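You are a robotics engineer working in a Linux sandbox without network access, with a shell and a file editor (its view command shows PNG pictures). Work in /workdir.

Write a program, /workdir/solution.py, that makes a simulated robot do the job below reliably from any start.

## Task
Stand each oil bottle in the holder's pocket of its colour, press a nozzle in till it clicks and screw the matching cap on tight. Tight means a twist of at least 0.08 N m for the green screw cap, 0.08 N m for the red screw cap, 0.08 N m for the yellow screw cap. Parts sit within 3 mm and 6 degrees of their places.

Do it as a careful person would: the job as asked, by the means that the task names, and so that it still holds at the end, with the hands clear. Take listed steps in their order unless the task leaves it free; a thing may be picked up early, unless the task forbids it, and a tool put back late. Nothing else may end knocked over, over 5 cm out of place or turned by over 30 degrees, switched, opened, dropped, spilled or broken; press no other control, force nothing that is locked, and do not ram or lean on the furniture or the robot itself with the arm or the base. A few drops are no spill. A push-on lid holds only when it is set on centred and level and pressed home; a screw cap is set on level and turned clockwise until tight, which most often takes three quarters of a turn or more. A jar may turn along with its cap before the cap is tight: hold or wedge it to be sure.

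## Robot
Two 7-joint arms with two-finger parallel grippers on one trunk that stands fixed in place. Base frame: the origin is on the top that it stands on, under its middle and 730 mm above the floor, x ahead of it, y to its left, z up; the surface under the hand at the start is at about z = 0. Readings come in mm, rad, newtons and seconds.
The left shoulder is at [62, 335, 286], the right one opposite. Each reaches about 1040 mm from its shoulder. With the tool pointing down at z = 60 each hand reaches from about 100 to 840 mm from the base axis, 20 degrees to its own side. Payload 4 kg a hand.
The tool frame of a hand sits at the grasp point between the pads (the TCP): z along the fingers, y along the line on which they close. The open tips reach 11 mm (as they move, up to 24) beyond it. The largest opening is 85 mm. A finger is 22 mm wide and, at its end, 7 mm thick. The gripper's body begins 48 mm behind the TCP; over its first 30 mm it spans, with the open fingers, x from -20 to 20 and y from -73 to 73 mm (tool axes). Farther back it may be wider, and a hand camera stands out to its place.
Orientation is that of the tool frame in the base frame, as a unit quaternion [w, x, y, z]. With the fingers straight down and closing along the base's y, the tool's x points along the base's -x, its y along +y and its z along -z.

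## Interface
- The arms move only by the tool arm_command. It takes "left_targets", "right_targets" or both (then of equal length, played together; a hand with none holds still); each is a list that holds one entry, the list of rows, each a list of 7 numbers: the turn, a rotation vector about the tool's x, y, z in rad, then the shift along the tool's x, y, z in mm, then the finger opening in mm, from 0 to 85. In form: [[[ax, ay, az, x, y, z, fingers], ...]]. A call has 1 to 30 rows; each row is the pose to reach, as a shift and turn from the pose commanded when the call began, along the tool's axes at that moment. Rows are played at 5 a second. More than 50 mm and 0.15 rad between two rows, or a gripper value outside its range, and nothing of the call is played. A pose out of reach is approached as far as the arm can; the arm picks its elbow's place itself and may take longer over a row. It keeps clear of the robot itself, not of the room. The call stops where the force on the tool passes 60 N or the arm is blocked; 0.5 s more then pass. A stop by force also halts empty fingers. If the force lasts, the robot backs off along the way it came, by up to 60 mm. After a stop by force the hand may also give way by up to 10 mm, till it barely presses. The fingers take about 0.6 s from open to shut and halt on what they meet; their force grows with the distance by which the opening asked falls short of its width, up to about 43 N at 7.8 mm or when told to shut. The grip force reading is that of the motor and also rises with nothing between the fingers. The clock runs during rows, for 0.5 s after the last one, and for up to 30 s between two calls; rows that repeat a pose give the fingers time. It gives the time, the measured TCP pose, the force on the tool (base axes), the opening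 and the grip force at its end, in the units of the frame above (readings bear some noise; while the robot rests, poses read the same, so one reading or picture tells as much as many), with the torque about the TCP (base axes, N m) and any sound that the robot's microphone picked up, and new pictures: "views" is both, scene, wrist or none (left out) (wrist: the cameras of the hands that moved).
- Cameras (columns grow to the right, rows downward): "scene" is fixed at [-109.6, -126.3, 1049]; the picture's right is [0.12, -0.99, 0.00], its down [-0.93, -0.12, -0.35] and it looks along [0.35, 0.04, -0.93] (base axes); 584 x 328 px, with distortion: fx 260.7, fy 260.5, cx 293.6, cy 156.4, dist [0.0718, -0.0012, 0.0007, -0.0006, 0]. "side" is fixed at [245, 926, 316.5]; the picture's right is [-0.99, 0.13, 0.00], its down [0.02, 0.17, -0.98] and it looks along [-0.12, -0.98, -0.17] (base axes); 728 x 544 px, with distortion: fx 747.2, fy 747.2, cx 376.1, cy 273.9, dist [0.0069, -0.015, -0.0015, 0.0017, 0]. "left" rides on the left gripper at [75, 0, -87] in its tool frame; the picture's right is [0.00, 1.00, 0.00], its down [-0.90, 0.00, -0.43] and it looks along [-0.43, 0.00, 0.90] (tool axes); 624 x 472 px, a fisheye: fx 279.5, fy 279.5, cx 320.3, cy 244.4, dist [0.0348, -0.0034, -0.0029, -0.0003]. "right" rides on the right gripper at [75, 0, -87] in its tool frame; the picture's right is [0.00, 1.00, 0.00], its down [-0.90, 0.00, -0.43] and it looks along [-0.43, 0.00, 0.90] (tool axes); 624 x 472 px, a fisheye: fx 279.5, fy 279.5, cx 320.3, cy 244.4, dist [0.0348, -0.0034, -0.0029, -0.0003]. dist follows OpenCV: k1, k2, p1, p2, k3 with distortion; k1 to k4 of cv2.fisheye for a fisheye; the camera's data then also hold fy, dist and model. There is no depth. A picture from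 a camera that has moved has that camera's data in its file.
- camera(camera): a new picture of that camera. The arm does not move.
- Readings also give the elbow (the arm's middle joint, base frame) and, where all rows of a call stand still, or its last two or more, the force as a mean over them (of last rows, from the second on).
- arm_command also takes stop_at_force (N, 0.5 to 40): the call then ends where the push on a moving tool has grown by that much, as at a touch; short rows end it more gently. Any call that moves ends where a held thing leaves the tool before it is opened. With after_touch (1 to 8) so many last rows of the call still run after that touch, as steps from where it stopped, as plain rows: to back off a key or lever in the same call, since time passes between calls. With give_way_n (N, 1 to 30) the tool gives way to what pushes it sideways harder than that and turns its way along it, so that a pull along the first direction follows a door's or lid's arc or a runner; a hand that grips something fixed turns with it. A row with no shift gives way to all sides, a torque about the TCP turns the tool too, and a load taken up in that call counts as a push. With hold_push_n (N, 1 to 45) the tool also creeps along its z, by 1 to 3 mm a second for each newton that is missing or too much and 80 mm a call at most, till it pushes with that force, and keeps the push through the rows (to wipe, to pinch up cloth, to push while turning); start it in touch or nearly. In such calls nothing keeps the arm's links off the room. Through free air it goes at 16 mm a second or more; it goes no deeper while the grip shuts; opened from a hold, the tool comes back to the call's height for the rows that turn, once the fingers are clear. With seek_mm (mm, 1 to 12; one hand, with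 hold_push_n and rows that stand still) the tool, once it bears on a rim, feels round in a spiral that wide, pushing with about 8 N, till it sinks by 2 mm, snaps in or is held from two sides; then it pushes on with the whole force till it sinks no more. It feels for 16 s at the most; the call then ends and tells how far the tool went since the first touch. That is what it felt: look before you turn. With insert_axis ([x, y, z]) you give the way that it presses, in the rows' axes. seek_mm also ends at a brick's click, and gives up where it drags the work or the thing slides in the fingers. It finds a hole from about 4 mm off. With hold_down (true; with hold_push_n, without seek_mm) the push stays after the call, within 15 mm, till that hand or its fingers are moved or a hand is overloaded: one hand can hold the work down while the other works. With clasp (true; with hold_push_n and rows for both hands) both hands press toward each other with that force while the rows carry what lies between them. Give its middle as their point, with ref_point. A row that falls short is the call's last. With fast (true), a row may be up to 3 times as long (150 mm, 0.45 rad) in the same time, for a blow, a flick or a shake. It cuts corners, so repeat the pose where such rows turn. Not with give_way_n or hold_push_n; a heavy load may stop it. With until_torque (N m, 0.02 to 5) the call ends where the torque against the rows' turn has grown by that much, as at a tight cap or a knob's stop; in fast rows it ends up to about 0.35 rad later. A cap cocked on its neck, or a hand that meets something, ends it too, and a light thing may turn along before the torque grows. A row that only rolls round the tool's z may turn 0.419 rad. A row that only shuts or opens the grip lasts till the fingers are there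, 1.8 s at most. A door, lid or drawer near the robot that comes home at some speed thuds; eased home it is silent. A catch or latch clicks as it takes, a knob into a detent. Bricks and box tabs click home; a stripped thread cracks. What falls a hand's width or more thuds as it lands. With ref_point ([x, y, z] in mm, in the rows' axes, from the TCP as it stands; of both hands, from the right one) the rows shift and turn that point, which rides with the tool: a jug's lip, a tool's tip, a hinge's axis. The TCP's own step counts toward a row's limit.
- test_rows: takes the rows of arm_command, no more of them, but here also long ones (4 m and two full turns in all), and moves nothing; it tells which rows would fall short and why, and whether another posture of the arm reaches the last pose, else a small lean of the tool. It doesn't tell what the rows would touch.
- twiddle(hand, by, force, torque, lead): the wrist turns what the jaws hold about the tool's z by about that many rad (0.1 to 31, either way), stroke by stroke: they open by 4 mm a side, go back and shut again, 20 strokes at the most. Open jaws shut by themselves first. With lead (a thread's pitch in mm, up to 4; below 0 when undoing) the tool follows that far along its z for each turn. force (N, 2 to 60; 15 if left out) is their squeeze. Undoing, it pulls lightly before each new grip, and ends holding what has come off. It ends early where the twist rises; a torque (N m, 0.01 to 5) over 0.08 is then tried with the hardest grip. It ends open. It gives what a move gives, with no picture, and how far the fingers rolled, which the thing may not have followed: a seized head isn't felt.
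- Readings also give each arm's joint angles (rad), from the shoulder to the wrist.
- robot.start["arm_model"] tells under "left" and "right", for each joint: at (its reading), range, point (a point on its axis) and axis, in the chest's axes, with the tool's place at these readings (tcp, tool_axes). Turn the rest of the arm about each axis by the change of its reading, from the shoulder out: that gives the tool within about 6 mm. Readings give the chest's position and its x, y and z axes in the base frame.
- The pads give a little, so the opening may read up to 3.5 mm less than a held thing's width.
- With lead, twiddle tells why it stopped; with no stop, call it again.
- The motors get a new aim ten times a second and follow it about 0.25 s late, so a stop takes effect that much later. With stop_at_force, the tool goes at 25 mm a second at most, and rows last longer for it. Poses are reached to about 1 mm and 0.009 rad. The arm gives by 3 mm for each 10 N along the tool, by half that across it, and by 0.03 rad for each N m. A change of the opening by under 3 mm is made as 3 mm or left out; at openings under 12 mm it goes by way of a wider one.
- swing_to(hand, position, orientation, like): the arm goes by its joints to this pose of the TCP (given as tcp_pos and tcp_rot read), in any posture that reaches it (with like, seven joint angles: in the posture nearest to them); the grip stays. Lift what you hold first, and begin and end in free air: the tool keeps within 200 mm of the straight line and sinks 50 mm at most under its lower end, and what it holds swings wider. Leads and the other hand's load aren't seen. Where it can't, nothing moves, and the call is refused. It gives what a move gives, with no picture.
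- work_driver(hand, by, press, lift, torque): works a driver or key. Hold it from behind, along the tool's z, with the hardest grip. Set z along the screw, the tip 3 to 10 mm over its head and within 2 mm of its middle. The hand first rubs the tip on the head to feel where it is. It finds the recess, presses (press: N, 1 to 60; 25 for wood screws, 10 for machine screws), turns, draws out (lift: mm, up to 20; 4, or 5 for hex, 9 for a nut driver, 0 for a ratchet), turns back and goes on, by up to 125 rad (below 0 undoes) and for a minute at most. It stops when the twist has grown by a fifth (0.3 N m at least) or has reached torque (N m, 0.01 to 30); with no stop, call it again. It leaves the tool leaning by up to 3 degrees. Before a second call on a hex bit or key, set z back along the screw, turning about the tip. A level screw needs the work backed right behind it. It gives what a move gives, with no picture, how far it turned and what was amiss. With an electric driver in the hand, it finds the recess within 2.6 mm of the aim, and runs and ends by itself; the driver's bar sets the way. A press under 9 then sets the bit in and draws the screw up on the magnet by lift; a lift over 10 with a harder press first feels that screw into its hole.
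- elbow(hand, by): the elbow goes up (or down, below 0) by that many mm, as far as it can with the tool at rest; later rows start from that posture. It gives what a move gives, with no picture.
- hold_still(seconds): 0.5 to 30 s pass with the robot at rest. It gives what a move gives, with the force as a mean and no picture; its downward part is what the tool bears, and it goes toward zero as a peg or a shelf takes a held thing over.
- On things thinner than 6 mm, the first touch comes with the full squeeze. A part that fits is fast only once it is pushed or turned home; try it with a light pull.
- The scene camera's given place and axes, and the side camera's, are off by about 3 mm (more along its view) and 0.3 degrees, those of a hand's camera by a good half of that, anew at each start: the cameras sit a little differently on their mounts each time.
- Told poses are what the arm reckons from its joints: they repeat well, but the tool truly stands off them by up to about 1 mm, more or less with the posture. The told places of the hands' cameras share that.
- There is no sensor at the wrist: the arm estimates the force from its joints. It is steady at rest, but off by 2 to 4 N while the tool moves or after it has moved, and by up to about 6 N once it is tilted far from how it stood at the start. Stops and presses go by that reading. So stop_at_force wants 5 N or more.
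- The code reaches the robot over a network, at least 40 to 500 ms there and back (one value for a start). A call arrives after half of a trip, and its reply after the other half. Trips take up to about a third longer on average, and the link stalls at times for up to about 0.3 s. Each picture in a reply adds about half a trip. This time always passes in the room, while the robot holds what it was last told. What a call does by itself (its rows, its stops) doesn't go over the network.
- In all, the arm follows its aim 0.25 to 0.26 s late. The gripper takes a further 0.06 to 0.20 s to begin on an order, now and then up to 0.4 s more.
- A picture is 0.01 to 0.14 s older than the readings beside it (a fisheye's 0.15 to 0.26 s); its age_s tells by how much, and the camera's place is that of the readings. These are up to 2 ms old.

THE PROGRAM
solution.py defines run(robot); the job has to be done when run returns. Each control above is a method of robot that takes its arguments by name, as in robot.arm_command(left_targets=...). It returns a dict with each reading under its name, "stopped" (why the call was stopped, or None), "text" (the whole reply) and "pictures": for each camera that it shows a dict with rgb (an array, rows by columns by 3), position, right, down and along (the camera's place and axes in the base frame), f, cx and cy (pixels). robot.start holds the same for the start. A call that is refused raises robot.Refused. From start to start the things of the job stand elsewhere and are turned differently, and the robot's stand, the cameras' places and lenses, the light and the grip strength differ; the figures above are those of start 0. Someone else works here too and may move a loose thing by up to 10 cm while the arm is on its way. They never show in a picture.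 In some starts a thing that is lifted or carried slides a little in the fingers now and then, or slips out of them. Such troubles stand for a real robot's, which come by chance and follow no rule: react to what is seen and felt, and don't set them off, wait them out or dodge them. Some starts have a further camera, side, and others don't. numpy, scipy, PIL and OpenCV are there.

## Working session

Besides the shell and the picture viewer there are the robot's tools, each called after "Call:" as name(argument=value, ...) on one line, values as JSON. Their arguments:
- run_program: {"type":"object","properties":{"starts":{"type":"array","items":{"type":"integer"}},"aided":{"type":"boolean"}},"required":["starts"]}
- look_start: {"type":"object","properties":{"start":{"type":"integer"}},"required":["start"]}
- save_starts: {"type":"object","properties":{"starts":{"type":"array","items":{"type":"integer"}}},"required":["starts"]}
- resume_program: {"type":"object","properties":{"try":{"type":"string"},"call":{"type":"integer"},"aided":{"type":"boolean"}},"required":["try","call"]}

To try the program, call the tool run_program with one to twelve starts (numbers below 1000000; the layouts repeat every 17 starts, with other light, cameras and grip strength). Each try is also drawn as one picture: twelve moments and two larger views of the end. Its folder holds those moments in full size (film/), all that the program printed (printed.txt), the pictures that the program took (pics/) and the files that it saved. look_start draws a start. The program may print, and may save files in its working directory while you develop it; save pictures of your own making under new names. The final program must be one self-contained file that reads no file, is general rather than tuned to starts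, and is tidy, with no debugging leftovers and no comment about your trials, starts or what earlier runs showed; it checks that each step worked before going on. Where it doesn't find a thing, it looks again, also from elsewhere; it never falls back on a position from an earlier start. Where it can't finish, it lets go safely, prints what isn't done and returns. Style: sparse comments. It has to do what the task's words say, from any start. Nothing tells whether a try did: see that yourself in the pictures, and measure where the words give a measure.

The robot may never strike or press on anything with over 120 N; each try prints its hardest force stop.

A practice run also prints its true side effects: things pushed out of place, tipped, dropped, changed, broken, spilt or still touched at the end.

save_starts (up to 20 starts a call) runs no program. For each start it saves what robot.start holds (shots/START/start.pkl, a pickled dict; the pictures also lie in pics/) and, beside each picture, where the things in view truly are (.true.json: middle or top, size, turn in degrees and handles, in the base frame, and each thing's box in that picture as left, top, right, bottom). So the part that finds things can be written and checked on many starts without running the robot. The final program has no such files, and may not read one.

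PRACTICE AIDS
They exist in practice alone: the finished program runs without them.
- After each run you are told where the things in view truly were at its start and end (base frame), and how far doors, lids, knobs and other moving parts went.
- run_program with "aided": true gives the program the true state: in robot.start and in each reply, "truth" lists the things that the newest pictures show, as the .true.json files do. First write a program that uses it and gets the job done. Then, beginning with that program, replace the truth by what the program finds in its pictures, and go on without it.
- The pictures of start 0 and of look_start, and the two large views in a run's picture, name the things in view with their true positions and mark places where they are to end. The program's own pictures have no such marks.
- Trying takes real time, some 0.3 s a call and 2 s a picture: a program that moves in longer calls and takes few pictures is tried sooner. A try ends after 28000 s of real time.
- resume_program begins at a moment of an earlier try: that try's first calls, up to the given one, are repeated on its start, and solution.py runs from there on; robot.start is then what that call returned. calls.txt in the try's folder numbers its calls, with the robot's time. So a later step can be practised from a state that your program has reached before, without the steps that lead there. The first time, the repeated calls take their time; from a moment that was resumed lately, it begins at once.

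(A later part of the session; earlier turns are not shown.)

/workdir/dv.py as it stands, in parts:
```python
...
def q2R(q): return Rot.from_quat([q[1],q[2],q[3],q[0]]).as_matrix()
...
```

```bash
cd /workdir
mkdir -p src; cat > src/a_geometry.py <<'E'
"""Stands three oil bottles in their holder, presses a nozzle into each and screws the caps on.

Lengths are in mm and angles in rad. Poses are 4x4 matrices in the base frame.
"""
import itertools
from collections import namedtuple

import cv2
import numpy as np
from scipy.spatial.transform import Rotation

X, Y, Z = np.eye(3)
DEG = np.pi / 180
HANDS = ("left", "right")
COLOURS = ("green", "red", "yellow")


class Trouble(Exception):
    """A step did not work; the job may go on after a fresh look."""


# ---------------------------------------------------------------- geometry

def unit(v):
    return v / np.maximum(np.linalg.norm(v, axis=-1, keepdims=True), 1e-9)


def length(v):
    return np.linalg.norm(v, axis=-1)


def turn(vector):
    return Rotation.from_rotvec(vector).as_matrix()


def turn_vector(R):
    return Rotation.from_matrix(R).as_rotvec()


def pose(position=(0, 0, 0), R=np.eye(3)):
    T = np.eye(4)
    T[:3, :3], T[:3, 3] = R, position
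    return T


def frame(y, z):
    """Rotation whose z is as given and whose y is as near to the given one as can be."""
    z = unit(z)
    x = unit(np.cross(y, z))
    return np.stack([x, np.cross(z, x), z], -1)


def heading(angle):
    return np.array([np.cos(angle), np.sin(angle), 0.0])


def moved(T, shift):
    return pose(T[:3, 3] + shift, T[:3, :3])


def apply(T, points):
    return np.asarray(points, float) @ np.swapaxes(T[..., :3, :3], -1, -2) + (
        T[:3, 3] if T.ndim == 2 else T[:, None, :3, 3])


def inverse(T):
    return np.linalg.inv(T)


def apart(A, B):
    """Distance and angle between two poses."""
    return length(A[:3, 3] - B[:3, 3]), length(turn_vector(A[:3, :3].T @ B[:3, :3]))


def between(A, B, step=25.0, angle=0.1):
    """Evenly spaced poses from just after A up to B."""
    shift, spin = B[:3, 3] - A[:3, 3], turn_vector(A[:3, :3].T @ B[:3, :3])
    n = int(max(length(shift) / step, length(spin) / angle)) + 1
    share = np.arange(1, n + 1)[:, None] / n
    poses = np.tile(np.eye(4), (n, 1, 1))
    poses[:, :3, :3], poses[:, :3, 3] = A[:3, :3] @ turn(share * spin), A[:3, 3] + share * shift
    return poses


def through(corners, step=25.0, angle=0.1):
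    return np.concatenate([between(a, b, step, angle) for a, b in zip(corners, corners[1:])])


def ring(z, hx, hy=None, r=None, cx=0.0, cy=0.0, n=7):
    """Outline of a rounded rectangle at height z; a circle if only hx is given."""
    hy, r = (hx, hx) if hy is None else (hy, r)
    a = np.concatenate([(k + np.linspace(0, 1, n)) * np.pi / 2 for k in range(4)])
    sx, sy = np.repeat([1, -1, -1, 1], n), np.repeat([1, 1, -1, -1], n)
    points = np.stack([cx + sx * (hx - r) + r * np.cos(a), cy + sy * (hy - r) + r * np.sin(a), 0 * a + z], 1)
    return points[length(points - np.roll(points, 1, 0)) > 1e-6]


class Solid(namedtuple("Solid", "T half r")):
    """A box with its four upright edges rounded, which may also be a cylinder."""

    def distance(self, points):
        q = np.abs((points - self.T[:3, 3]) @ self.T[:3, :3]) - (np.array(self.half) - (self.r, self.r, 0))
        x, y, z = q[..., 0], q[..., 1], q[..., 2]
        side = np.hypot(np.maximum(x, 0), np.maximum(y, 0)) + np.minimum(np.maximum(x, y), 0) - self.r
        return np.hypot(np.maximum(side, 0), np.maximum(z, 0)) + np.minimum(np.maximum(side, z), 0)

    def grown(self, by):
        return Solid(self.T, np.array(self.half) + by, self.r + by)

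    def corners(self):
        return apply(self.T, np.vstack([ring(s * self.half[2], *self.half[:2], self.r, n=4) for s in (-1, 1)]))


def rod(a, b, r):
    a, b = np.array(a, float), np.array(b, float)
    return Solid(pose((a + b) / 2, frame(np.array([0.3, 0.8, 0.52]), b - a)), (r, r, length(b - a) / 2), r)


def clearance(points, radii, solids, reach=60.0):
    """Least gap between each set of balls and the solids; gaps above reach count as reach."""
    flat = points.reshape(-1, 3)
    radii = np.broadcast_to(radii, points.shape[:-1]).ravel()
    gaps = np.full(len(flat), reach)
    squares = np.einsum("ij,ij->i", flat, flat)
    for solid in solids:
        centre = solid.T[:3, 3]
        near = np.flatnonzero(squares - 2 * flat @ centre + centre @ centre
                              < (radii + reach + length(solid.half)) ** 2)
        if len(near):
            gaps[near] = np.minimum(gaps[near], solid.distance(flat[near]) - radii[near])
    return gaps.reshape(points.shape[:-1]).min(-1)


# ---------------------------------------------------------------- the things

BOTTLE_HEIGHT, CAP_HEIGHT, NOZZLE_HEIGHT, PLUG_LENGTH = 118.0, 39.0, 27.0, 8.0
HOLDER_HEIGHT, POCKET_PITCH = 41.0, 85.0

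# Each shape is a list of convex pieces; its origin is the middle of its foot.
SHAPES = {
    "bottle": [np.vstack([ring(0, 23, 14, 7), ring(88, 23, 14, 7), ring(95, 20.5, 13.3, 8), ring(102, 11.5)]),
               np.vstack([ring(102, 10.3), ring(BOTTLE_HEIGHT, 10.3)])],
    "cap": [np.vstack([ring(0, 14), ring(38, 14), ring(CAP_HEIGHT, 13)])],
    "nozzle": [np.vstack([ring(0, 5.6), ring(1.2, 6.4), ring(PLUG_LENGTH, 6.4)]),
               np.vstack([ring(PLUG_LENGTH, 9), ring(19, 9)]),
               np.vstack([ring(19, 4), ring(NOZZLE_HEIGHT, 2.3)])],
    "holder": [np.vstack([ring(0, 130, 34, 0), ring(HOLDER_HEIGHT, 130, 34, 0)])],
    "stand": [np.vstack([ring(0, 65, 20, 0), ring(14, 65, 20, 0)])],
    "carton": [np.vstack([ring(0, 180, 140, 0), ring(200, 180, 140, 0)])],
    "leaflet": [np.vstack([ring(0, 210, 1, 0, cy=-95), ring(265, 210, 1, 0, cy=64)])],
}


def bounding_solid(piece):
    low, high = piece.min(0), piece.max(0)
    half = (high - low) / 2
    return Solid(pose((low + high) / 2), half, half[0] if length(piece[:, :2]).max() < half[0] + 0.1 else 0.0)


SOLIDS = {kind: [bounding_solid(piece) for piece in pieces] for kind, pieces in SHAPES.items()}
SOLIDS["bottle"][0] = SOLIDS["bottle"][0]._replace(r=6.0)
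SOLIDS["holder"].append(Solid(pose((0, 0, 3)), (152, 11, 3), 0.0))
SOLIDS["leaflet"] = [Solid(pose((0, -15.5, 132.5), turn(-31 * DEG * X)), (210, 3, 156), 0.0),
                     Solid(pose((0, 0, 2)), (210, 97, 2), 0.0),
                     Solid(pose((0, 48, 85)), (150, 40, 85), 0.0)]


class Thing:
    def __init__(self, kind, colour, T=None):
        self.kind, self.colour, self.T = kind, colour, T
        self.home = False

    def __str__(self):
        return f"{self.colour} {self.kind}"

    @property
    def axis(self):
        return self.T[:3, 2]

    @property
    def centre(self):
        return self.T[:3, 3] + self.axis * height(self.kind) / 2

    @property
    def upright(self):
        return self.axis[2] > 0.96

    def solids(self, T=None):
        T = self.T if T is None else T
        return [solid._replace(T=T @ solid.T) for solid in SOLIDS[self.kind]]


def height(kind):
    return SHAPES[kind][-1][:, 2].max()


def standing(xy, yaw=0.0, z=0.0):
    return pose((xy[0], xy[1], z), turn(yaw * Z))


def resting(kind, centre, R):
    """Pose of a thing that is turned by R and rests on the table with its middle over centre."""
    T = pose(np.append(centre[:2], 0) - R[:, 2] * height(kind) / 2, R)
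    return moved(T, -Z * apply(T, np.vstack(SHAPES[kind]))[:, 2].min())


E
cat > src/c_arm.py <<'E'
# ---------------------------------------------------------------- the robot's shape

OPEN = 85.0
CAMERA_IN_TOOL = pose((75, 0, -87), frame(np.array([-0.9, 0, -0.43]), np.array([-0.43, 0, 0.9])))
MAST = [rod((0, 0, 0), (0, 0, 80), 46), Solid(pose((-19, 0, 89)), (91, 25, 11), 8.0),
        rod((0, 0, 90), (-240, 0, 930), 21), Solid(pose((-150, 0, 900)), (150, 130, 120), 0.0)]


def tip_reach(opening):
    """How far the fingertips stand out beyond the TCP."""
    return np.sqrt(57.0 ** 2 - (opening / 2 - 6) ** 2) - 32.65


def finger_joints(opening):
    """Knuckles of the finger on the +y side as (y, z): inner link, outer link, each from palm to finger."""
    half, tip = opening / 2, tip_reach(opening)
    swing = 0.8 * (1 - opening / OPEN) - 0.117
    return np.array([(13.2, -77), (half + 7.7, tip - 44.5),
                     (30.6 + 31.7 * np.cos(swing), -83.3 + 31.7 * np.sin(swing)), (half + 25.5, tip - 51)])


def hand_balls(opening):
    """The hand as balls (x, y, z, radius) in the tool frame."""
    half, tip = opening / 2, tip_reach(opening)
    a, b, c, d = finger_joints(opening)
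    finger = [(x, half + y, tip - z, 1) for x in (-10, -3.3, 3.3, 10) for y in (1, 6.5) for z in (1, 9, 18, 28)]
    finger += [(x, half + 10, tip - z, 3) for x in (-5, 5) for z in (11, 20, 30)]
    finger += [(x, *p, 7) for x in (-13, 13) for p in np.linspace(a, b, 5)]
    finger += [(x, *p, 7.5) for x in (-8, 8) for p in [*np.linspace(c, d, 5), (b + d) / 2]]
    finger += [(0, 22, -86, 20), (-45, 5, -95, 14), (-45, 5, -109, 14), (60, 10, -152, 17), (60, 30, -152, 17)]
    body = [(27 * np.cos(t), 27 * np.sin(t), -114, 12) for t in np.arange(8) * np.pi / 4]
    body += [(0, 0, -96, 30), (81, 0, -99, 21), (54, 0, -113, 8), (0, 0, -309, 56)]
    body += [(0, 0, z, 41) for z in (-145, -175, -205, -235, -265)]
    finger = np.array(finger, float)
    return np.vstack([finger, finger * (1, -1, 1, 1), body])


def thing_balls(kind):
    points = np.vstack([np.linspace(piece[0] * 0 + Z * piece[:, 2].min(), Z * piece[:, 2].max(), 2)
                        for piece in SHAPES[kind]] + [piece[::2] for piece in SHAPES[kind]])
    if kind == "bottle":
        points = np.vstack([points] + [ring(z, 23, 14, 7, n=3) for z in range(15, 88, 15)])
    return np.c_[points, np.zeros(len(points))]


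def hand_clearance(poses, balls, solids, floor=0.0):
    """Gap between balls that ride with the tool and the solids; the gap to the table counts floor more."""
    points = apply(poses, balls[:, :3])
    table = (points[..., 2] - balls[:, 3]).min(-1) + floor
    return np.minimum(clearance(points, balls[:, 3], solids, 40.0), table)


def euler_zyz(R):
    """Euler angles with the first within a quarter turn of zero, and their twin."""
    a = np.stack([np.arctan2(R[..., 1, 2], R[..., 0, 2]), np.arccos(np.clip(R[..., 2, 2], -1, 1)),
                  np.arctan2(R[..., 2, 1], -R[..., 2, 0])], -1)
    return a, np.stack([wrap(a[..., 0] + np.pi), -a[..., 1], wrap(a[..., 2] + np.pi)], -1)


def wrap(angle):
    return (angle + np.pi) % (2 * np.pi) - np.pi


class Arm:
    """Kinematics of one arm."""

    def __init__(self, hand, start):
        model = start["arm_model"][hand]
        chest = pose(start["chest position"], np.array(start["chest axes"]).T)
        self.hand, self.side = hand, 1 if hand == "left" else -1
        self.at, self.limits = np.array(model["at"]), np.array(model["range"])
        self.points = apply(chest, model["point"])
        self.axes = unit(np.array(model["axis"]) @ chest[:3, :3].T)
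        _, y, z = np.array(model["tool_axes"])
        self.tool = chest @ pose(model["tcp"], frame(y, z))
        tool, points, axes = (a[0] for a in self.forward(np.zeros((1, 7))))
        self.signs = np.sign(axes.sum(1))
        self.tool_at_zero = tool[:3, :3]
        self.shoulder = np.append(points[0, :2], points[1, 2])
        self.upper, self.fore, self.wrist = np.diff([points[1, 2], points[3, 2], points[5, 2], tool[2, 3]])
        self.column = [rod(self.shoulder * (1, 1, 0), self.shoulder - 60 * Z, 47),
                       rod(self.shoulder - 75 * Z, self.shoulder + 60 * Z, 68),
                       Solid(pose(self.shoulder * (1, 1, 0) + (-40, 0, 45)), (14, 28, 45), 0.0)]

    def forward(self, q):
        """Tool poses, joint points and joint axes for rows of joint angles."""
        R, shift, points, axes = np.tile(np.eye(3), (len(q), 1, 1)), np.zeros((len(q), 3)), [], []
        for point, axis, angle in zip(self.points, self.axes, (q - self.at).T):
            points.append(R @ point + shift)
            axes.append(R @ axis)
            K = np.cross(np.eye(3), axis)
            R = R @ (np.eye(3) + np.sin(angle)[:, None, None] * K + (1 - np.cos(angle))[:, None, None] * (K @ K))
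            shift = points[-1] - R @ point
        tool = np.tile(np.eye(4), (len(q), 1, 1))
        tool[:, :3, :3], tool[:, :3, 3] = R @ self.tool[:3, :3], R @ self.tool[:3, 3] + shift
        return tool, np.stack(points, 1), np.stack(axes, 1)

    def solve(self, poses, swivel):
        """Approximate joint angles with the elbow swivelled away from straight up; NaN where out of reach."""
        reach = poses[:, :3, 3] - self.wrist * poses[:, :3, 2] - self.shoulder
        span = length(reach)
        along = reach / span[:, None]
        with np.errstate(invalid="ignore"):
            lift = np.arccos((self.upper ** 2 + span ** 2 - self.fore ** 2) / (2 * self.upper * span))[:, None]
        across = unit(np.cross(Z, along))
        out = np.cos(swivel) * np.cross(along, across) + np.sin(swivel) * across
        upper = np.cos(lift) * along + np.sin(lift) * out
        fore = (reach - self.upper * upper) / self.fore
        hinge = unit(np.cross(upper, fore)) * self.signs[3]
        a, b = euler_zyz(frame(hinge, upper))
        shoulder = np.where(np.abs(a[:, 2:]) < np.abs(b[:, 2:]), a, b)
        a, b = euler_zyz(np.swapaxes(frame(hinge, fore), 1, 2) @ poses[:, :3, :3] @ self.tool_at_zero.T)
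        wrist = np.where(np.abs(a[:, :1]) < np.abs(b[:, :1]) + 1.2 * np.sign(a[:, 1:2] * self.signs[5]), a, b)
        bend = np.arccos(np.clip((upper * fore).sum(1), -1, 1)) * self.signs[3]
        return np.c_[shoulder, bend, wrist] * self.signs

    def slack(self, q):
        """Distance of the nearest joint from its end; negative where q is not a posture."""
        return np.nan_to_num(np.minimum(q - self.limits[:, 0], self.limits[:, 1] - q).min(-1), nan=-1.0)

    def follow(self, q, poses):
        """Postures in which the arm goes through the poses with the least joint motion, or None."""
        postures = []
        for goal in poses:
            for _ in range(8):
                tool, points, axes = (a[0] for a in self.forward(q[None]))
                error = np.r_[(goal[:3, 3] - tool[:3, 3]) / 300, turn_vector(goal[:3, :3] @ tool[:3, :3].T)]
                if length(error) < 0.004:
                    break
                J = np.c_[np.cross(axes, tool[:3, 3] - points) / 300, axes].T
                q = q + J.T @ np.linalg.solve(J @ J.T + 1e-3 * np.eye(6), error)
            else:
                return None
            if self.slack(q) < 0.03 or q[3] < 0.3:
                return None
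            postures.append(q)
        return np.array(postures)

    def link_solids(self, q, opening):
        tool, points, _ = (a[0] for a in self.forward(q[None]))
        hand = Solid(tool @ pose((15, 0, -72)), (85, max(48, opening / 2 + 32), 97), 30.0)
        return [rod(points[1], points[3], 52), rod(points[3], points[5], 50), hand,
                rod(points[3] - 55 * Z, points[3] + 55 * Z, 62),
                rod(points[5] - 50 * tool[:3, 2], points[6], 50)]

    def link_clearance(self, q, solids):
        """Gap between the arm's two long links and the solids, the table, or its own hand."""
        tool, points, _ = self.forward(q)
        shoulder, elbow, wrist = points[:, 1], points[:, 3], points[:, 5]
        upper = np.linspace(shoulder, elbow, 8, axis=1)[:, 2:]
        links = np.concatenate([upper, np.linspace(elbow, wrist, 7, axis=1)[:, 1:]], 1)
        radii = np.array([48, 48, 48, 48, 52, 62, 52, 48, 44, 44, 48, 54])
        gap = np.minimum(clearance(links, radii, solids), (links[..., 2] - radii).min(1))
        hand = apply(tool, [(0, 0, -220), (0, 0, -140), (0, 0, -50), (70, 0, -110), (60, 0, -150)])
        own = length(hand[:, :, None] - upper[:, None]) - np.array([42, 55, 60, 28, 45])[:, None] - 50
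        return np.minimum(gap, own.min((1, 2)))


E
cat > build.py <<'E'
import sys,glob,re
final='final' in sys.argv
txt=''.join(open(f).read() for f in sorted(glob.glob('/workdir/src/*.py')))
if final:
    txt=''.join(l for l in txt.splitlines(True) if '#DBG' not in l)
else:
    txt+='\n\n'+open('/workdir/dbg_tail.py').read()
for a in sys.argv[1:]:
    if a.endswith('.py'): txt+='\n\n'+open(a).read()
open('/workdir/solution.py','w').write(txt.rstrip()+'\n')
compile(txt,'solution.py','exec')
E
echo "" > dbg_tail.py; python3 build.py; cat > /tmp/t.py <<'E'
import sys; sys.path.insert(0,'/workdir')
from solution import *
import pickle,time
from dv import q2R
np.set_printoptions(precision=3,suppress=True,linewidth=200)
for run,h in (('003_start7','right'),('004_start0','left')):
    L=pickle.load(open(f'runs/{run}/log.pkl','rb'))
    st=pickle.load(open(f'shots/{run.split("start")[1]}/start.pkl','rb'))
    A=Arm(h,st); print(A.signs,A.shoulder,A.upper,A.fore,A.wrist,A.tool_at_zero.round(2).tolist())
    L=[r for r in L if h+'_tcp_pos' in r]
    prev=None
    for r in L:
        q=np.array(r[h+'_joint angles']); T=pose(r[h+'_tcp_pos'],q2R(r[h+'_tcp_rot']))
        if prev is not None and apart(prev[1],T)[0]+100*apart(prev[1],T)[1]>40:
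            t0=time.time(); p=A.follow(prev[0],between(prev[1],T)); 
            print('fk err',np.round(apart(A.forward(q[None])[0][0],T),3),'pred-q',None if p is None else p[-1]-q,'dq',q-prev[0],round(time.time()-t0,3))
        prev=q,T
    for sw in (-.5,0,.5):
        qq=A.solve(T[None],sw); print(qq,apart(A.forward(qq)[0][0],T))
E
python3 /tmp/t.py
```

```text
[ 1.  1. -1.  1. -1.  1. -1.] [  60.  -330.1  285.8] 420.7448897330366 314.35996694869107 309.4999855627749 [[-1.0, -0.0, 0.0], [0.0, -1.0, 0.0], [0.0, 0.0, 1.0]]
fk err [0.46  0.001] pred-q [-0.003 -0.002 -0.005  0.003  0.003 -0.001 -0.003] dq [ 0.019  0.141  0.007  0.227  0.007 -0.368 -0.02 ] 0.005
fk err [0.283 0.003] pred-q [-0.001 -0.001 -0.     0.002  0.    -0.001  0.003] dq [ 0.115 -0.251 -0.023  0.448  0.002 -0.197 -0.151] 0.005
fk err [0.413 0.001] pred-q [-0.001 -0.001 -0.001  0.001  0.003 -0.    -0.003] dq [ 0.052  0.209  0.019  0.152  0.021 -0.386 -0.052] 0.004
fk err [0.285 0.001] pred-q [-0.004 -0.001 -0.006 -0.001  0.006 -0.001 -0.007] dq [ 0.285  0.007  0.327  0.014 -0.366  0.028 -0.813] 0.009
fk err [0.411 0.001] pred-q [ 0.011 -0.001  0.014  0.001 -0.007  0.     0.007] dq [-0.211 -0.136 -0.293 -0.049  0.353  0.144  0.791] 0.009
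fk err [0.547 0.001] pred-q [ 0.001 -0.001 -0.001  0.003  0.002 -0.001 -0.004] dq [-0.402  0.07  -0.009  0.089  0.019 -0.15   0.375] 0.005
fk err [0.409 0.002] pred-q [-0.004 -0.001 -0.004 -0.     0.002  0.002 -0.003] dq [-0.014 -0.29  -0.018 -0.189 -0.035  0.478  0.021] 0.005
fk err [0.58  0.001] pred-q [-0.012 -0.    -0.025  0.002  0.016 -0.001 -0.014] dq [ 0.346  0.387 -0.012 -0.626  0.03   0.237 -0.348] 0.007
fk err [0.455 0.001] pred-q [ 0.015 -0.002  0.021  0.002 -0.018 -0.002  0.015] dq [-0.066 -0.017 -0.019  0.424  0.03  -0.407  0.013] 0.004
fk err [0.672 0.002] pred-q [-0.015 -0.001 -0.021  0.002  0.012 -0.001 -0.011] dq [ 0.001 -0.148  0.005 -0.131 -0.034  0.278  0.031] 0.004
fk err [0.915 0.002] pred-q [ 0.001 -0.002  0.001  0.004  0.    -0.004  0.001] dq [ 0.04   0.408  0.025 -0.626  0.007  0.222 -0.005] 0.006
fk err [0.63  0.001] pred-q [ 0.007 -0.004  0.018  0.007 -0.013 -0.005  0.006] dq [-0.003 -0.047 -0.02  -0.233  0.009  0.275  0.01 ] 0.004
fk err [0.14  0.002] pred-q [-0.006 -0.    -0.008  0.     0.004  0.001 -0.002] dq [ 0.48  -0.477  0.147  0.824  0.48  -0.35  -0.562] 0.008
fk err [1.2   0.002] pred-q [ 0.001  0.     0.005 -0.003 -0.002  0.002  0.001] dq [-0.677  0.287 -0.14  -0.455 -0.911  0.502  0.754] 0.012
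[[ 0.541  0.7   -0.725  1.153 -0.044  1.642  1.949]] (np.float64(8.887670584289797), np.float64(0.00017024624435067637))
[[ 0.894  0.617 -0.     1.153 -0.407  1.711  2.252]] (np.float64(1.2749067544956088), np.float64(0.00018169089055314084))
[[ 1.246  0.7    0.725  1.153 -0.742  1.88   2.517]] (np.float64(8.7514741175694), np.float64(0.00018156403066311105))
[-1.  1.  1.  1.  1.  1.  1.] [ 60.166 329.988 285.8  ] 420.7800719034378 314.2958699784622 309.5002266527449 [[-1.0, -0.0, 0.0], [0.0, -1.0, -0.0], [0.0, -0.0, 1.0]]
fk err [0.268 0.001] pred-q [-0.001 -0.    -0.001  0.001 -0.001 -0.001  0.001] dq [-0.164 -0.279  0.098  0.281 -0.087 -0.019  0.267] 0.005
fk err [0.466 0.001] pred-q None dq [ 0.932 -0.663  1.356  0.012  0.681  0.27   0.377] 0.006
fk err [0.405 0.001] pred-q None dq [ 0.152 -0.29   0.096  0.309  0.274 -0.12  -0.297] 0.001
fk err [0.15  0.001] pred-q None dq [ 0.255 -0.369 -0.333 -0.004  0.071  0.48   0.295] 0.003
fk err [0.307 0.001] pred-q None dq [-0.025 -0.19   0.192  0.164  0.229 -0.081  0.   ] 0.001
fk err [0.491 0.003] pred-q [ 0.036 -0.11  -0.094 -0.002  0.014  0.142 -0.054] dq [-0.134  0.302  0.283  0.004 -0.019 -0.411 -1.407] 0.012
fk err [0.406 0.003] pred-q [-0.001  0.004  0.003  0.004  0.    -0.006 -0.003] dq [ 0.192  0.001  0.068 -0.148  0.035 -0.004 -0.033] 0.003
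fk err [0.274 0.002] pred-q [ 0.    -0.006 -0.006  0.003  0.001  0.006 -0.004] dq [ 0.077 -0.103  0.15   0.036  0.171 -0.071 -0.088] 0.003
fk err [0.25  0.002] pred-q [-0.004 -0.007 -0.006 -0.    -0.     0.007  0.001] dq [ 0.036  0.032 -0.009  0.238 -0.005 -0.054 -0.27 ] 0.003
fk err [0.58  0.001] pred-q [ 0.034 -0.037 -0.03   0.002  0.015  0.038 -0.05 ] dq [-0.211  0.515 -0.606 -0.555 -0.748  0.372  0.419] 0.014
fk err [0.602 0.001] pred-q [ 0.615 -0.016  0.547  0.018  0.051 -0.001 -0.082] dq [-0.803  0.763 -1.27  -0.002 -0.711 -0.43  -1.605] 0.018
fk err [0.143 0.002] pred-q [ 0.316  0.258 -0.059  0.002  0.417 -0.007 -0.544] dq [-0.706 -0.7   -0.562  0.314 -0.176 -0.422 -0.671] 0.009
fk err [0.399 0.002] pred-q None dq [ 1.722  1.462  1.633 -0.984  0.15   1.075 -1.89 ] 0.013
fk err [0.53  0.002] pred-q None dq [ 0.196 -0.261  1.538  0.756 -0.255 -0.532 -0.166] 0.009
[[-1.186 -0.348 -0.92   1.928 -0.275  1.437 -2.809]] (np.float64(11.04061416611671), np.float64(0.0006809792519217558))
[[ 0.127 -0.157  0.     1.928  0.002  1.373  3.012]] (np.float64(1.441966538194572), np.float64(0.0006512609626612106))
[[ 1.44  -0.348  0.92   1.928  0.278  1.438  2.551]] (np.float64(11.114407136177133), np.float64(0.0005978059105227826))
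```

```bash
cd /workdir; sed -i 's/^from scipy.spatial.transform import Rotation/from scipy.sparse.csgraph import dijkstra\nfrom scipy.spatial.transform import Rotation/' src/a_geometry.py
cat > src/d_body.py <<'E'
# ---------------------------------------------------------------- moving

def slab(top):
    return Solid(pose((0, 0, top - 500)), (3000, 3000, 500), 0.0)


def downward(yaw=0.0):
    """Tool pointing down, with the camera on the side opposite to yaw."""
    return turn(yaw * Z) @ np.diag([-1.0, 1.0, -1.0])


class Body:
    """The robot: its readings, and moves that keep track of the commanded poses."""

    def __init__(self, robot):
        self.robot, self.reading = robot, robot.start
        self.arms = {hand: Arm(hand, robot.start) for hand in HANDS}
        self.aim = {hand: self.tool(hand) for hand in HANDS}
        self.opening = {hand: min(self.width(hand), OPEN) for hand in HANDS}
        self.parks = {hand: self.park_posture(arm) for hand, arm in self.arms.items()}
        self.random = np.random.default_rng(0)

    @staticmethod
    def park_posture(arm):
        T = pose(arm.shoulder + (235, arm.side * 200, 120), downward(arm.side * 100 * DEG))
        return arm.follow(arm.solve(T[None], 0.0)[0], [T])[0]

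    def tool(self, hand):
        w, *v = self.reading[hand + "_tcp_rot"]
        return pose(self.reading[hand + "_tcp_pos"], Rotation.from_quat([*v, w]).as_matrix())

    def joints(self, hand):
        return np.array(self.reading[hand + "_joint angles"])

    def width(self, hand):
        return self.reading[hand + "_gripper_width"]

    def force(self, hand):
        return np.array(self.reading[hand + "_force"])

    def call(self, name, **arguments):
        try:
            self.reading = getattr(self.robot, name)(**arguments)
        except self.robot.Refused as refusal:
            raise Trouble(f"{name} was refused: {refusal}") from None
        dbg_call(self, name, arguments)  #DBG
        return self.reading

    def rows(self, hand, poses):
        steps = inverse(self.aim[hand]) @ poses
        rows = np.c_[turn_vector(steps[:, :3, :3]), steps[:, :3, 3], np.full(len(steps), self.opening[hand])]
        return {hand + "_targets": [rows.tolist()]}

    def play(self, hand, poses, **options):
        """Goes through the poses; tells whether the last one was reached without a stop."""
        poses = np.array(poses)
        while len(poses):
            reach = length(turn_vector(self.aim[hand][:3, :3].T @ poses[:30, :3, :3]))
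            count = int(np.argmax(reach > 2.8)) or 30
            part, poses = poses[:count], poses[count:]
            reply = self.call("arm_command", **self.rows(hand, part), **options)
            if reply["stopped"] or "out of reach" in reply["text"] or "hold_push_n" in options:
                self.aim[hand] = self.tool(hand)
                return False
            self.aim[hand] = part[-1]
        return True

    def go(self, hand, *corners, step=30.0, angle=0.12, **options):
        return self.play(hand, through([self.aim[hand], *corners], step, angle), **options)

    def must_go(self, hand, *corners, **options):
        if not self.go(hand, *corners, **options):
            raise Trouble(f"the {hand} hand was stopped on its way")

    def jaws(self, hand, opening):
        self.opening[hand] = float(np.clip(opening, 0, OPEN))
        self.play(hand, [self.aim[hand]] * 3)

    def can_follow(self, hand, poses):
        """Asks the robot whether it would reach these poses, one after another."""
        poses = poses[np.unique(np.linspace(0, len(poses) - 1, 30).round().astype(int))]
        try:
            return "every row is in reach" in self.robot.test_rows(**self.rows(hand, poses))["text"]
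        except self.robot.Refused:
            return False

    def own_solids(self, hand, parked=False):
        """What of the robot this hand's arm must avoid: (for the hand, for the links)."""
        other = HANDS[hand == "left"]
        q = self.parks[other] if parked else self.joints(other)
        rest = MAST + self.arms[other].column + self.arms[other].link_solids(q, OPEN)
        return rest + self.arms[hand].column, rest

    def swing_gap(self, hand, q, solids):
        arm = self.arms[hand]
        for_hand, for_links = self.own_solids(hand)
        gap = hand_clearance(arm.forward(q)[0], hand_balls(self.opening[hand]), solids + for_hand)
        return np.minimum(gap, arm.link_clearance(q, solids + for_links))

    def route(self, hand, goal, solids):
        """Postures between which straight joint moves stay clear, found in a lazily checked road map."""
        arm, start = self.arms[hand], self.joints(hand)
        margin = min(22.0, *(self.swing_gap(hand, np.array([start, goal]), solids) - 2))

        def clear(a, b):
            return self.swing_gap(hand, np.linspace(a, b, int(np.abs(b - a).max() / 0.04) + 2), solids).min() > margin

        if clear(start, goal):
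            return [start, goal]
        nodes = []
        for q in np.linspace(start, goal, 5):
            T = arm.forward(q[None])[0][0]
            for shift in ((0, 0, 70), (0, 0, 160), (90, 0, 90), (150, 0, 220), (0, 0, 280)):
                lifted = arm.follow(q, between(T, moved(T, shift), 60))
                nodes += [] if lifted is None else [lifted[-1]]
            nodes += [np.append(self.parks[hand][:6], q[6]), *(q + self.random.normal(0, 0.35, (12, 7)))]
        nodes = np.array(nodes)
        nodes = nodes[(arm.slack(nodes) > 0.05) & (arm.forward(nodes)[0][:, 2, 2] < -0.3)]
        nodes = np.vstack([start, goal, nodes[self.swing_gap(hand, nodes, solids) > margin + 5]])
        steps = np.abs(nodes[:, None] - nodes)
        cost = steps.max(-1) + 0.3 * steps[..., :6].sum(-1) + 0.4
        passed = set()
        for _ in range(400):
            total, before = dijkstra(cost, indices=0, return_predecessors=True)
            if np.isinf(total[1]):
                break
            path = [1]
            while path[0]:
                path.insert(0, before[path[0]])
            for edge in zip(path, path[1:]):
                if edge not in passed and not clear(*nodes[list(edge)]):
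                    cost[edge] = cost[edge[::-1]] = 0
                    break
                passed.add(edge)
            else:
                return list(nodes[path])
        raise Trouble(f"no clear way for the {hand} arm")

    def swing(self, hand, goal, solids):
        """Takes the arm to a posture, in swings short enough to run as they were checked."""
        arm = self.arms[hand]
        route = self.route(hand, goal, solids)
        for a, b in zip(route, route[1:]):
            for q in np.linspace(a, b, int(np.abs(b - a)[:6].max() / 0.9) + 2)[1:]:
                T = arm.forward(q[None])[0][0]
                *v, w = Rotation.from_matrix(T[:3, :3]).as_quat().tolist()
                self.call("swing_to", hand=hand, position=T[:3, 3].tolist(), orientation=[w, *v], like=q.tolist())
                arrived = not self.reading["stopped"] and apart(self.tool(hand), T)[0] < 4
                self.aim[hand] = T if arrived else self.tool(hand)
                if not arrived:
                    raise Trouble(f"the {hand} arm was stopped in a swing")

    def park(self, hand, solids):
        if np.abs(self.joints(hand) - self.parks[hand]).max() > 0.15:
            self.swing(hand, self.parks[hand], solids)


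E
cat > dbg_tail.py <<'E'
import pickle as _pickle, time as _time
_DBG = {"log": [], "n": 0, "t0": _time.time()}


def dbg_call(body, name, arguments):
    r = body.reading
    _DBG["n"] += 1
    hand = arguments.get("hand") or next((h for h in HANDS if h + "_targets" in arguments), None)
    opts = {k: v for k, v in arguments.items() if not k.endswith("_targets") and k not in ("hand", "position", "orientation", "like")}
    extra = {k: v for k, v in r.items() if not k.startswith(("left_", "right_", "chest", "stopped")) and k not in ("text", "t", "truth", "pictures") and "joints allow" not in k}
    if hand:
        more = ""
        if name == "swing_to":
            more = f" dq {np.abs(body.joints(hand) - arguments['like']).max():.2f}"
        T = body.tool(hand)
        print(f"  .[{getattr(body.robot, '_n', 0)}] t{r['t']} {name} {hand} {opts or ''} p{r[hand + '_tcp_pos']} tilt{np.degrees(np.arccos(-T[2, 2])):.0f} F{r[hand + '_force']} w{r[hand + '_gripper_width']}/{r[hand + '_gripper_force']}{more} {(r['stopped'] or '')[:70]} {extra or ''}")
    _DBG["log"].append({k: v for k, v in r.items() if k != "text"} | {"call": name, "hand": hand})


def dbg(*a):
    print("  #", *a)


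def dbg_save(start):
    for r in [start] + _DBG["log"]:
        for p in r.get("pictures", {}).values():
            if "rgb" in p and not isinstance(p["rgb"], bytes):
                p["rgb"] = cv2.imencode(".png", p["rgb"])[1].tobytes()
    _pickle.dump([start] + _DBG["log"], open("log.pkl", "wb"))
E
cat > exp_survey.py <<'E'
def run(robot):
    b=Body(robot); S=[slab(275)]
    try:
        for h in HANDS:
            T=b.aim[h]; b.must_go(h,moved(T,Z*(400-T[2,3])))
        for h in HANDS: b.park(h,S)
        for c in ('scene','left','right'): b.call('camera',camera=c)
        for h,pts in (('left',[(250,290,90),(220,30,90),(450,150,150)]),('right',[(250,-290,-90),(150,-100,-90),(480,-130,-150)])):
            for x,y,yaw in pts:
                T=pose((x,y,330),downward(yaw*DEG)); A=b.arms[h]
                q=A.follow(A.solve(T[None],0.)[0],[T])[0]
                b.swing(h,q,S); b.call('camera',camera=h)
            b.park(h,S)
    finally:
        dbg_save(dict(robot.start))
        print('real',_time.time()-_DBG['t0'])
E
python3 build.py exp_survey.py; cat > /tmp/t.py <<'E'
import sys; sys.path.insert(0,'/workdir')
from solution import *
import pickle,time
np.set_printoptions(precision=2,suppress=True,linewidth=200)
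class R: pass
for s in range(17):
    r=R(); r.start=pickle.load(open(f'shots/{s}/start.pkl','rb'))
    b=Body(r)
    if s==0: print(b.parks)
    for h in HANDS:
        A=b.arms[h]; T=b.aim[h]; q=A.follow(b.joints(h),between(T,moved(T,Z*(400-T[2,3]))))
        if q is None: print(s,h,'nofollow',b.joints(h)); continue
        b.reading[h+'_joint angles']=q[-1]
    for h in HANDS:
        t=time.time(); rt=b.route(h,b.parks[h],[slab(275)]); print(s,h,len(rt),b.swing_gap(h,np.array(rt),[slab(275)]),round(time.time()-t,2),end=' | '); b.reading[h+'_joint angles']=rt[-1]
    print()
E
python3 /tmp/t.py
```

```text
{'left': array([-0.71, -0.01,  0.  ,  1.56,  0.  ,  1.6 ,  2.11]), 'right': array([-0.71, -0.01,  0.  ,  1.56, -0.  ,  1.6 ,  2.11])}
0 left 2 [40. 40.] 0.01 | 0 right 2 [40. 40.] 0.01 | 
1 left 2 [40. 40.] 0.01 | 1 right 2 [40. 40.] 0.01 | 
2 left 2 [40. 40.] 0.01 | 2 right 2 [40. 40.] 0.01 | 
3 left 2 [40. 40.] 0.01 | 3 right 2 [40. 40.] 0.01 | 
4 left 2 [40. 40.] 0.01 | 4 right 2 [40. 40.] 0.01 | 
5 left 2 [40. 40.] 0.01 | 5 right 2 [40. 40.] 0.01 | 
6 left 2 [40. 40.] 0.01 | 6 right 2 [40. 40.] 0.01 | 
7 left 2 [40. 40.] 0.01 | 7 right 2 [40. 40.] 0.01 | 
8 left 2 [40. 40.] 0.01 | 8 right 2 [40. 40.] 0.01 | 
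9 left nofollow [ 0.55  0.72 -0.14  0.88  0.09  1.55  2.48]
9 left 2 [-0.28 40.  ] 0.01 | 9 right 2 [40. 40.] 0.01 | 
10 left 2 [40. 40.] 0.01 | 10 right 2 [40. 40.] 0.01 | 
11 left 2 [40. 40.] 0.01 | 11 right 2 [40. 40.] 0.01 | 
12 left 2 [40. 40.] 0.01 | 12 right 2 [40. 40.] 0.01 | 
13 left 2 [40. 40.] 0.01 | 13 right 2 [40. 40.] 0.01 | 
14 left 2 [40. 40.] 0.01 | 14 right 2 [40. 40.] 0.01 | 
15 left 2 [40. 40.] 0.01 | 15 right 2 [40. 40.] 0.01 | 
16 left 2 [40. 40.] 0.01 | 16 right 2 [40. 40.] 0.01 | 
```

```bash
cd /workdir; sed -i 's/T=b.aim\[h\]; b.must_go(h,moved(T,Z\*(400-T\[2,3\])))/T=b.aim[h]; b.go(h,moved(T,Z*max(0,325-T[2,3])))/' exp_survey.py; python3 build.py exp_survey.py
```

```text
(no output)
```

Call:
run_program(starts=[17,18,19], aided=true)

```text
start 17: the program crashed; ended at 13 s after 9 calls; force stops 0; side effects: none; picture: runs/006_start17/film.png
truly, at the start (base frame, mm): amla oil bottle middle [332.0, 322.0, 59.0], turned 144.0 degrees; hibiscus oil bottle middle [184.0, 268.0, 59.0], turned -3.0 degrees; sesame oil bottle middle [296.0, 65.0, 59.0], turned 18.0 degrees; white nozzle middle [63.0, -244.0, 9.0], turned 95.0 degrees; green screw cap middle [52.0, -82.0, 14.0], turned -163.0 degrees; white nozzle middle [85.0, 61.0, 9.0], turned 142.0 degrees; red screw cap middle [377.0, -260.0, 14.0], turned 72.0 degrees; white nozzle middle [182.0, -147.0, 9.0], turned 169.0 degrees; yellow screw cap middle [87.0, -176.0, 14.0], turned -114.0 degrees; leaflet middle [453.0, -2.0, 133.0], turned -95.0 degrees; nozzle stand middle [255.0, -235.0, 7.0], turned -90.0 degrees; spare carton middle [300.0, -550.0, 100.0], turned -83.0 degrees
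truly, at the end (base frame, mm): amla oil bottle middle [332.0, 322.0, 59.0], turned 144.0 degrees; hibiscus oil bottle middle [184.0, 268.0, 59.0], turned -3.0 degrees; sesame oil bottle middle [296.0, 65.0, 59.0], turned 18.0 degrees; white nozzle middle [63.0, -244.0, 9.0], turned 95.0 degrees; green screw cap middle [52.0, -82.0, 14.0], turned -163.0 degrees; white nozzle middle [85.0, 61.0, 9.0], turned 142.0 degrees; red screw cap middle [377.0, -260.0, 14.0], turned 72.0 degrees; white nozzle middle [182.0, -147.0, 9.0], turned 169.0 degrees; yellow screw cap middle [87.0, -176.0, 14.0], turned -114.0 degrees; spare carton middle [300.0, -550.0, 100.0], turned -83.0 degrees
  .[2] t0.9 arm_command left  p[442.3, 124.5, 324.7] tilt0 F[-0.9, -0.9, -2.2] w85.2/0.1  
  .[3] t2.2 arm_command right  p[456.1, -295.4, 325.4] tilt0 F[-0.9, -0.5, 0.9] w85.2/0.0  
  .[4] t5.1 swing_to left  p[294.9, 530.3, 405.7] tilt0 F[-1.1, -0.5, -0.8] w85.2/0.1 dq 0.05  
  .[5] t7.0 swing_to right  p[429.4, -369.8, 384.2] tilt9 F[-1.5, 1.2, 1.4] w85.2/0.0 dq 0.01  
  .[6] t9.4 swing_to right  p[373.4, -456.7, 381.8] tilt11 F[-3.1, 1.1, 1.6] w85.2/0.0 dq 0.00  
  .[7] t11.7 swing_to right  p[295.4, -529.3, 405.6] tilt0 F[-0.5, -0.5, 2.1] w85.2/0.0 dq 0.09  
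real 19.32367181777954
Traceback (most recent call last):
  File "solution.py", line 567, in run
    b.swing(h,q,S); b.call('camera',camera=h)
    ~~~~~~~^^^^^^^
  File "solution.py", line 507, in swing
    route = self.route(hand, goal, solids)
  File "solution.py", line 467, in route
    arm, start = self.arms[hand], self.joints(hand)
                                  ~~~~~~~~~~~^^^^^^
  File "solution.py", line 398, in joints
    return np.array(self.reading[hand + "_joint angles"])
                    ~~~~~~~~~~~~^^^^^^^^^^^^^^^^^^^^^^^^
KeyError: 'left_joint angles'

start 18: the program crashed; ended at 12 s after 9 calls; force stops 0; side effects: none; picture: runs/006_start18/film.png
truly, at the start (base frame, mm): amla oil bottle middle [109.0, -188.0, 59.0], turned -89.0 degrees; hibiscus oil bottle middle [312.0, -128.0, 59.0], turned -114.0 degrees; sesame oil bottle middle [119.0, -119.0, 59.0], turned -161.0 degrees; white nozzle middle [740.0, -52.0, 9.0], turned 97.0 degrees; green screw cap middle [675.0, -319.0, 14.0], turned 137.0 degrees; white nozzle middle [512.0, -146.0, 9.0], turned -138.0 degrees; red screw cap middle [434.0, -138.0, 14.0], turned -150.0 degrees; white nozzle middle [477.0, -207.0, 9.0], turned 11.0 degrees; yellow screw cap middle [470.0, 61.0, 14.0], turned 172.0 degrees; leaflet middle [461.0, 245.0, 133.0], turned -2.0 degrees; nozzle stand middle [685.0, 5.0, 7.0], turned 0.0 degrees
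truly, at the end (base frame, mm): amla oil bottle middle [109.0, -188.0, 59.0], turned -89.0 degrees; hibiscus oil bottle middle [312.0, -128.0, 59.0], turned -114.0 degrees; sesame oil bottle middle [119.0, -119.0, 59.0], turned -161.0 degrees; white nozzle middle [740.0, -52.0, 9.0], turned 97.0 degrees; green screw cap middle [675.0, -319.0, 14.0], turned 137.0 degrees; white nozzle middle [512.0, -146.0, 9.0], turned -138.0 degrees; red screw cap middle [434.0, -138.0, 14.0], turned -150.0 degrees; white nozzle middle [477.0, -207.0, 9.0], turned 11.0 degrees; yellow screw cap middle [470.0, 61.0, 14.0], turned 172.0 degrees
  .[2] t0.9 arm_command left  p[542.7, 12.9, 324.7] tilt0 F[0.9, 0.9, 0.3] w85.0/0.0  
  .[3] t1.7 arm_command right  p[469.8, -336.8, 325.3] tilt0 F[0.4, 1.0, 0.0] w85.0/0.0  
  .[4] t4.1 swing_to left  p[510.3, 355.3, 388.6] tilt2 F[-0.1, -0.6, 0.6] w85.0/0.0 dq 0.01  
  .[5] t6.4 swing_to left  p[294.2, 530.2, 405.8] tilt0 F[0.0, -0.4, 1.6] w85.0/0.1 dq 0.09  
  .[6] t9.1 swing_to right  p[392.1, -455.5, 334.2] tilt11 F[-1.2, 0.1, -0.3] w85.0/0.0 dq 0.01  
  .[7] t11.7 swing_to right  p[294.3, -530.0, 405.3] tilt0 F[-0.8, -0.2, 0.3] w85.0/0.1 dq 0.09  
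real 18.140183687210083
Traceback (most recent call last):
  File "solution.py", line 567, in run
    b.swing(h,q,S); b.call('camera',camera=h)
    ~~~~~~~^^^^^^^
  File "solution.py", line 507, in swing
    route = self.route(hand, goal, solids)
  File "solution.py", line 467, in route
    arm, start = self.arms[hand], self.joints(hand)
                                  ~~~~~~~~~~~^^^^^^
  File "solution.py", line 398, in joints
    return np.array(self.reading[hand + "_joint angles"])
                    ~~~~~~~~~~~~^^^^^^^^^^^^^^^^^^^^^^^^
KeyError: 'left_joint angles'

start 19: the program crashed; ended at 23 s after 8 calls; force stops 0; side effects: none; picture: runs/006_start19/film.png
truly, at the start (base frame, mm): amla oil bottle middle [193.0, 300.0, 59.0], turned 83.0 degrees; hibiscus oil bottle middle [300.0, 94.0, 59.0], turned 139.0 degrees; sesame oil bottle middle [103.0, -120.0, 59.0], turned -42.0 degrees; white nozzle middle [290.0, -269.0, 9.0], turned -47.0 degrees; green screw cap middle [381.0, -304.0, 14.0], turned 62.0 degrees; white nozzle middle [349.0, -80.0, 9.0], turned 149.0 degrees; red screw cap middle [202.0, -290.0, 14.0], turned -178.0 degrees; white nozzle middle [139.0, -186.0, 9.0], turned 52.0 degrees; yellow screw cap middle [197.0, -122.0, 14.0], turned -142.0 degrees; leaflet middle [548.0, -81.0, 133.0], turned -95.0 degrees; spare carton middle [350.0, -700.0, 100.0], turned -83.0 degrees; nozzle stand middle [305.0, -385.0, 7.0], turned -90.0 degrees
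truly, at the end (base frame, mm): amla oil bottle middle [193.0, 300.0, 59.0], turned 83.0 degrees; hibiscus oil bottle middle [300.0, 94.0, 59.0], turned 139.0 degrees; sesame oil bottle middle [103.0, -120.0, 59.0], turned -42.0 degrees; white nozzle middle [290.0, -269.0, 9.0], turned -47.0 degrees; green screw cap middle [381.0, -304.0, 14.0], turned 62.0 degrees; white nozzle middle [349.0, -80.0, 9.0], turned 149.0 degrees; red screw cap middle [202.0, -290.0, 14.0], turned -178.0 degrees; white nozzle middle [139.0, -186.0, 9.0], turned 52.0 degrees; yellow screw cap middle [197.0, -122.0, 14.0], turned -142.0 degrees; spare carton middle [350.0, -700.0, 100.0], turned -83.0 degrees; nozzle stand middle [305.0, -385.0, 7.0], turned -90.0 degrees
  .[2] t0.9 arm_command left  p[459.0, -24.2, 361.1] tilt0 F[0.2, 0.0, -0.1] w85.2/0.1  
  .[3] t2.0 arm_command right  p[369.8, -507.4, 349.7] tilt0 F[0.0, -0.1, 0.0] w85.2/0.2  
  .[4] t4.8 swing_to left  p[485.7, 324.3, 399.2] tilt2 F[0.1, -0.3, -0.5] w85.2/0.1 dq 0.04  
  .[5] t7.5 swing_to left  p[294.3, 529.8, 405.6] tilt0 F[-1.3, -0.4, -0.3] w85.2/0.1 dq 0.21  
  .[6] t21.8 swing_to right  p[295.2, -529.7, 405.4] tilt0 F[-0.6, 0.3, -1.3] w85.2/0.0 dq 0.12  
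real 24.237194538116455
Traceback (most recent call last):
  File "solution.py", line 567, in run
    b.swing(h,q,S); b.call('camera',camera=h)
    ~~~~~~~^^^^^^^
  File "solution.py", line 507, in swing
    route = self.route(hand, goal, solids)
  File "solution.py", line 467, in route
    arm, start = self.arms[hand], self.joints(hand)
                                  ~~~~~~~~~~~^^^^^^
  File "solution.py", line 398, in joints
    return np.array(self.reading[hand + "_joint angles"])
                    ~~~~~~~~~~~~^^^^^^^^^^^^^^^^^^^^^^^^
KeyError: 'left_joint angles'
```

```bash
cd /workdir; python3 - <<'E'
s=open('src/d_body.py').read()
s=s.replace("self.reading = getattr(self.robot, name)(**arguments)","reply = getattr(self.robot, name)(**arguments)")
s=s.replace("        dbg_call(self, name, arguments)  #DBG\n        return self.reading","        self.reading = {**self.reading, **reply}\n        dbg_call(self, name, arguments, reply)  #DBG\n        return reply")
s=s.replace('''self.call("swing_to", hand=hand, position=T[:3, 3].tolist(), orientation=[w, *v], like=q.tolist())
                arrived = not self.reading["stopped"]''','''reply = self.call("swing_to", hand=hand, position=T[:3, 3].tolist(), orientation=[w, *v],
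                                  like=q.tolist())
                arrived = not reply["stopped"]''')
open('src/d_body.py','w').write(s)
s=open('dbg_tail.py').read()
s=s.replace("def dbg_call(body, name, arguments):\n    r = body.reading","def dbg_call(body, name, arguments, r):")
s=s.replace('{k: v for k, v in r.items() if k != "text"}','{k: v for k, v in (body.reading | {"pictures": {}} | r).items() if k != "text" and k != "arm_model"}')
open('dbg_tail.py','w').write(s)
s=open('exp_survey.py').read()
s=s.replace("def run(robot):","def run(robot):\n    import sys,io; sys.stdout=open('out.txt','w')")
s=s.replace("        print('real'","        sys.stdout.flush(); sys.stdout=sys.__stdout__\n        print('real'")
open('exp_survey.py','w').write(s)
E
python3 build.py exp_survey.py
```

```text
(no output)
```

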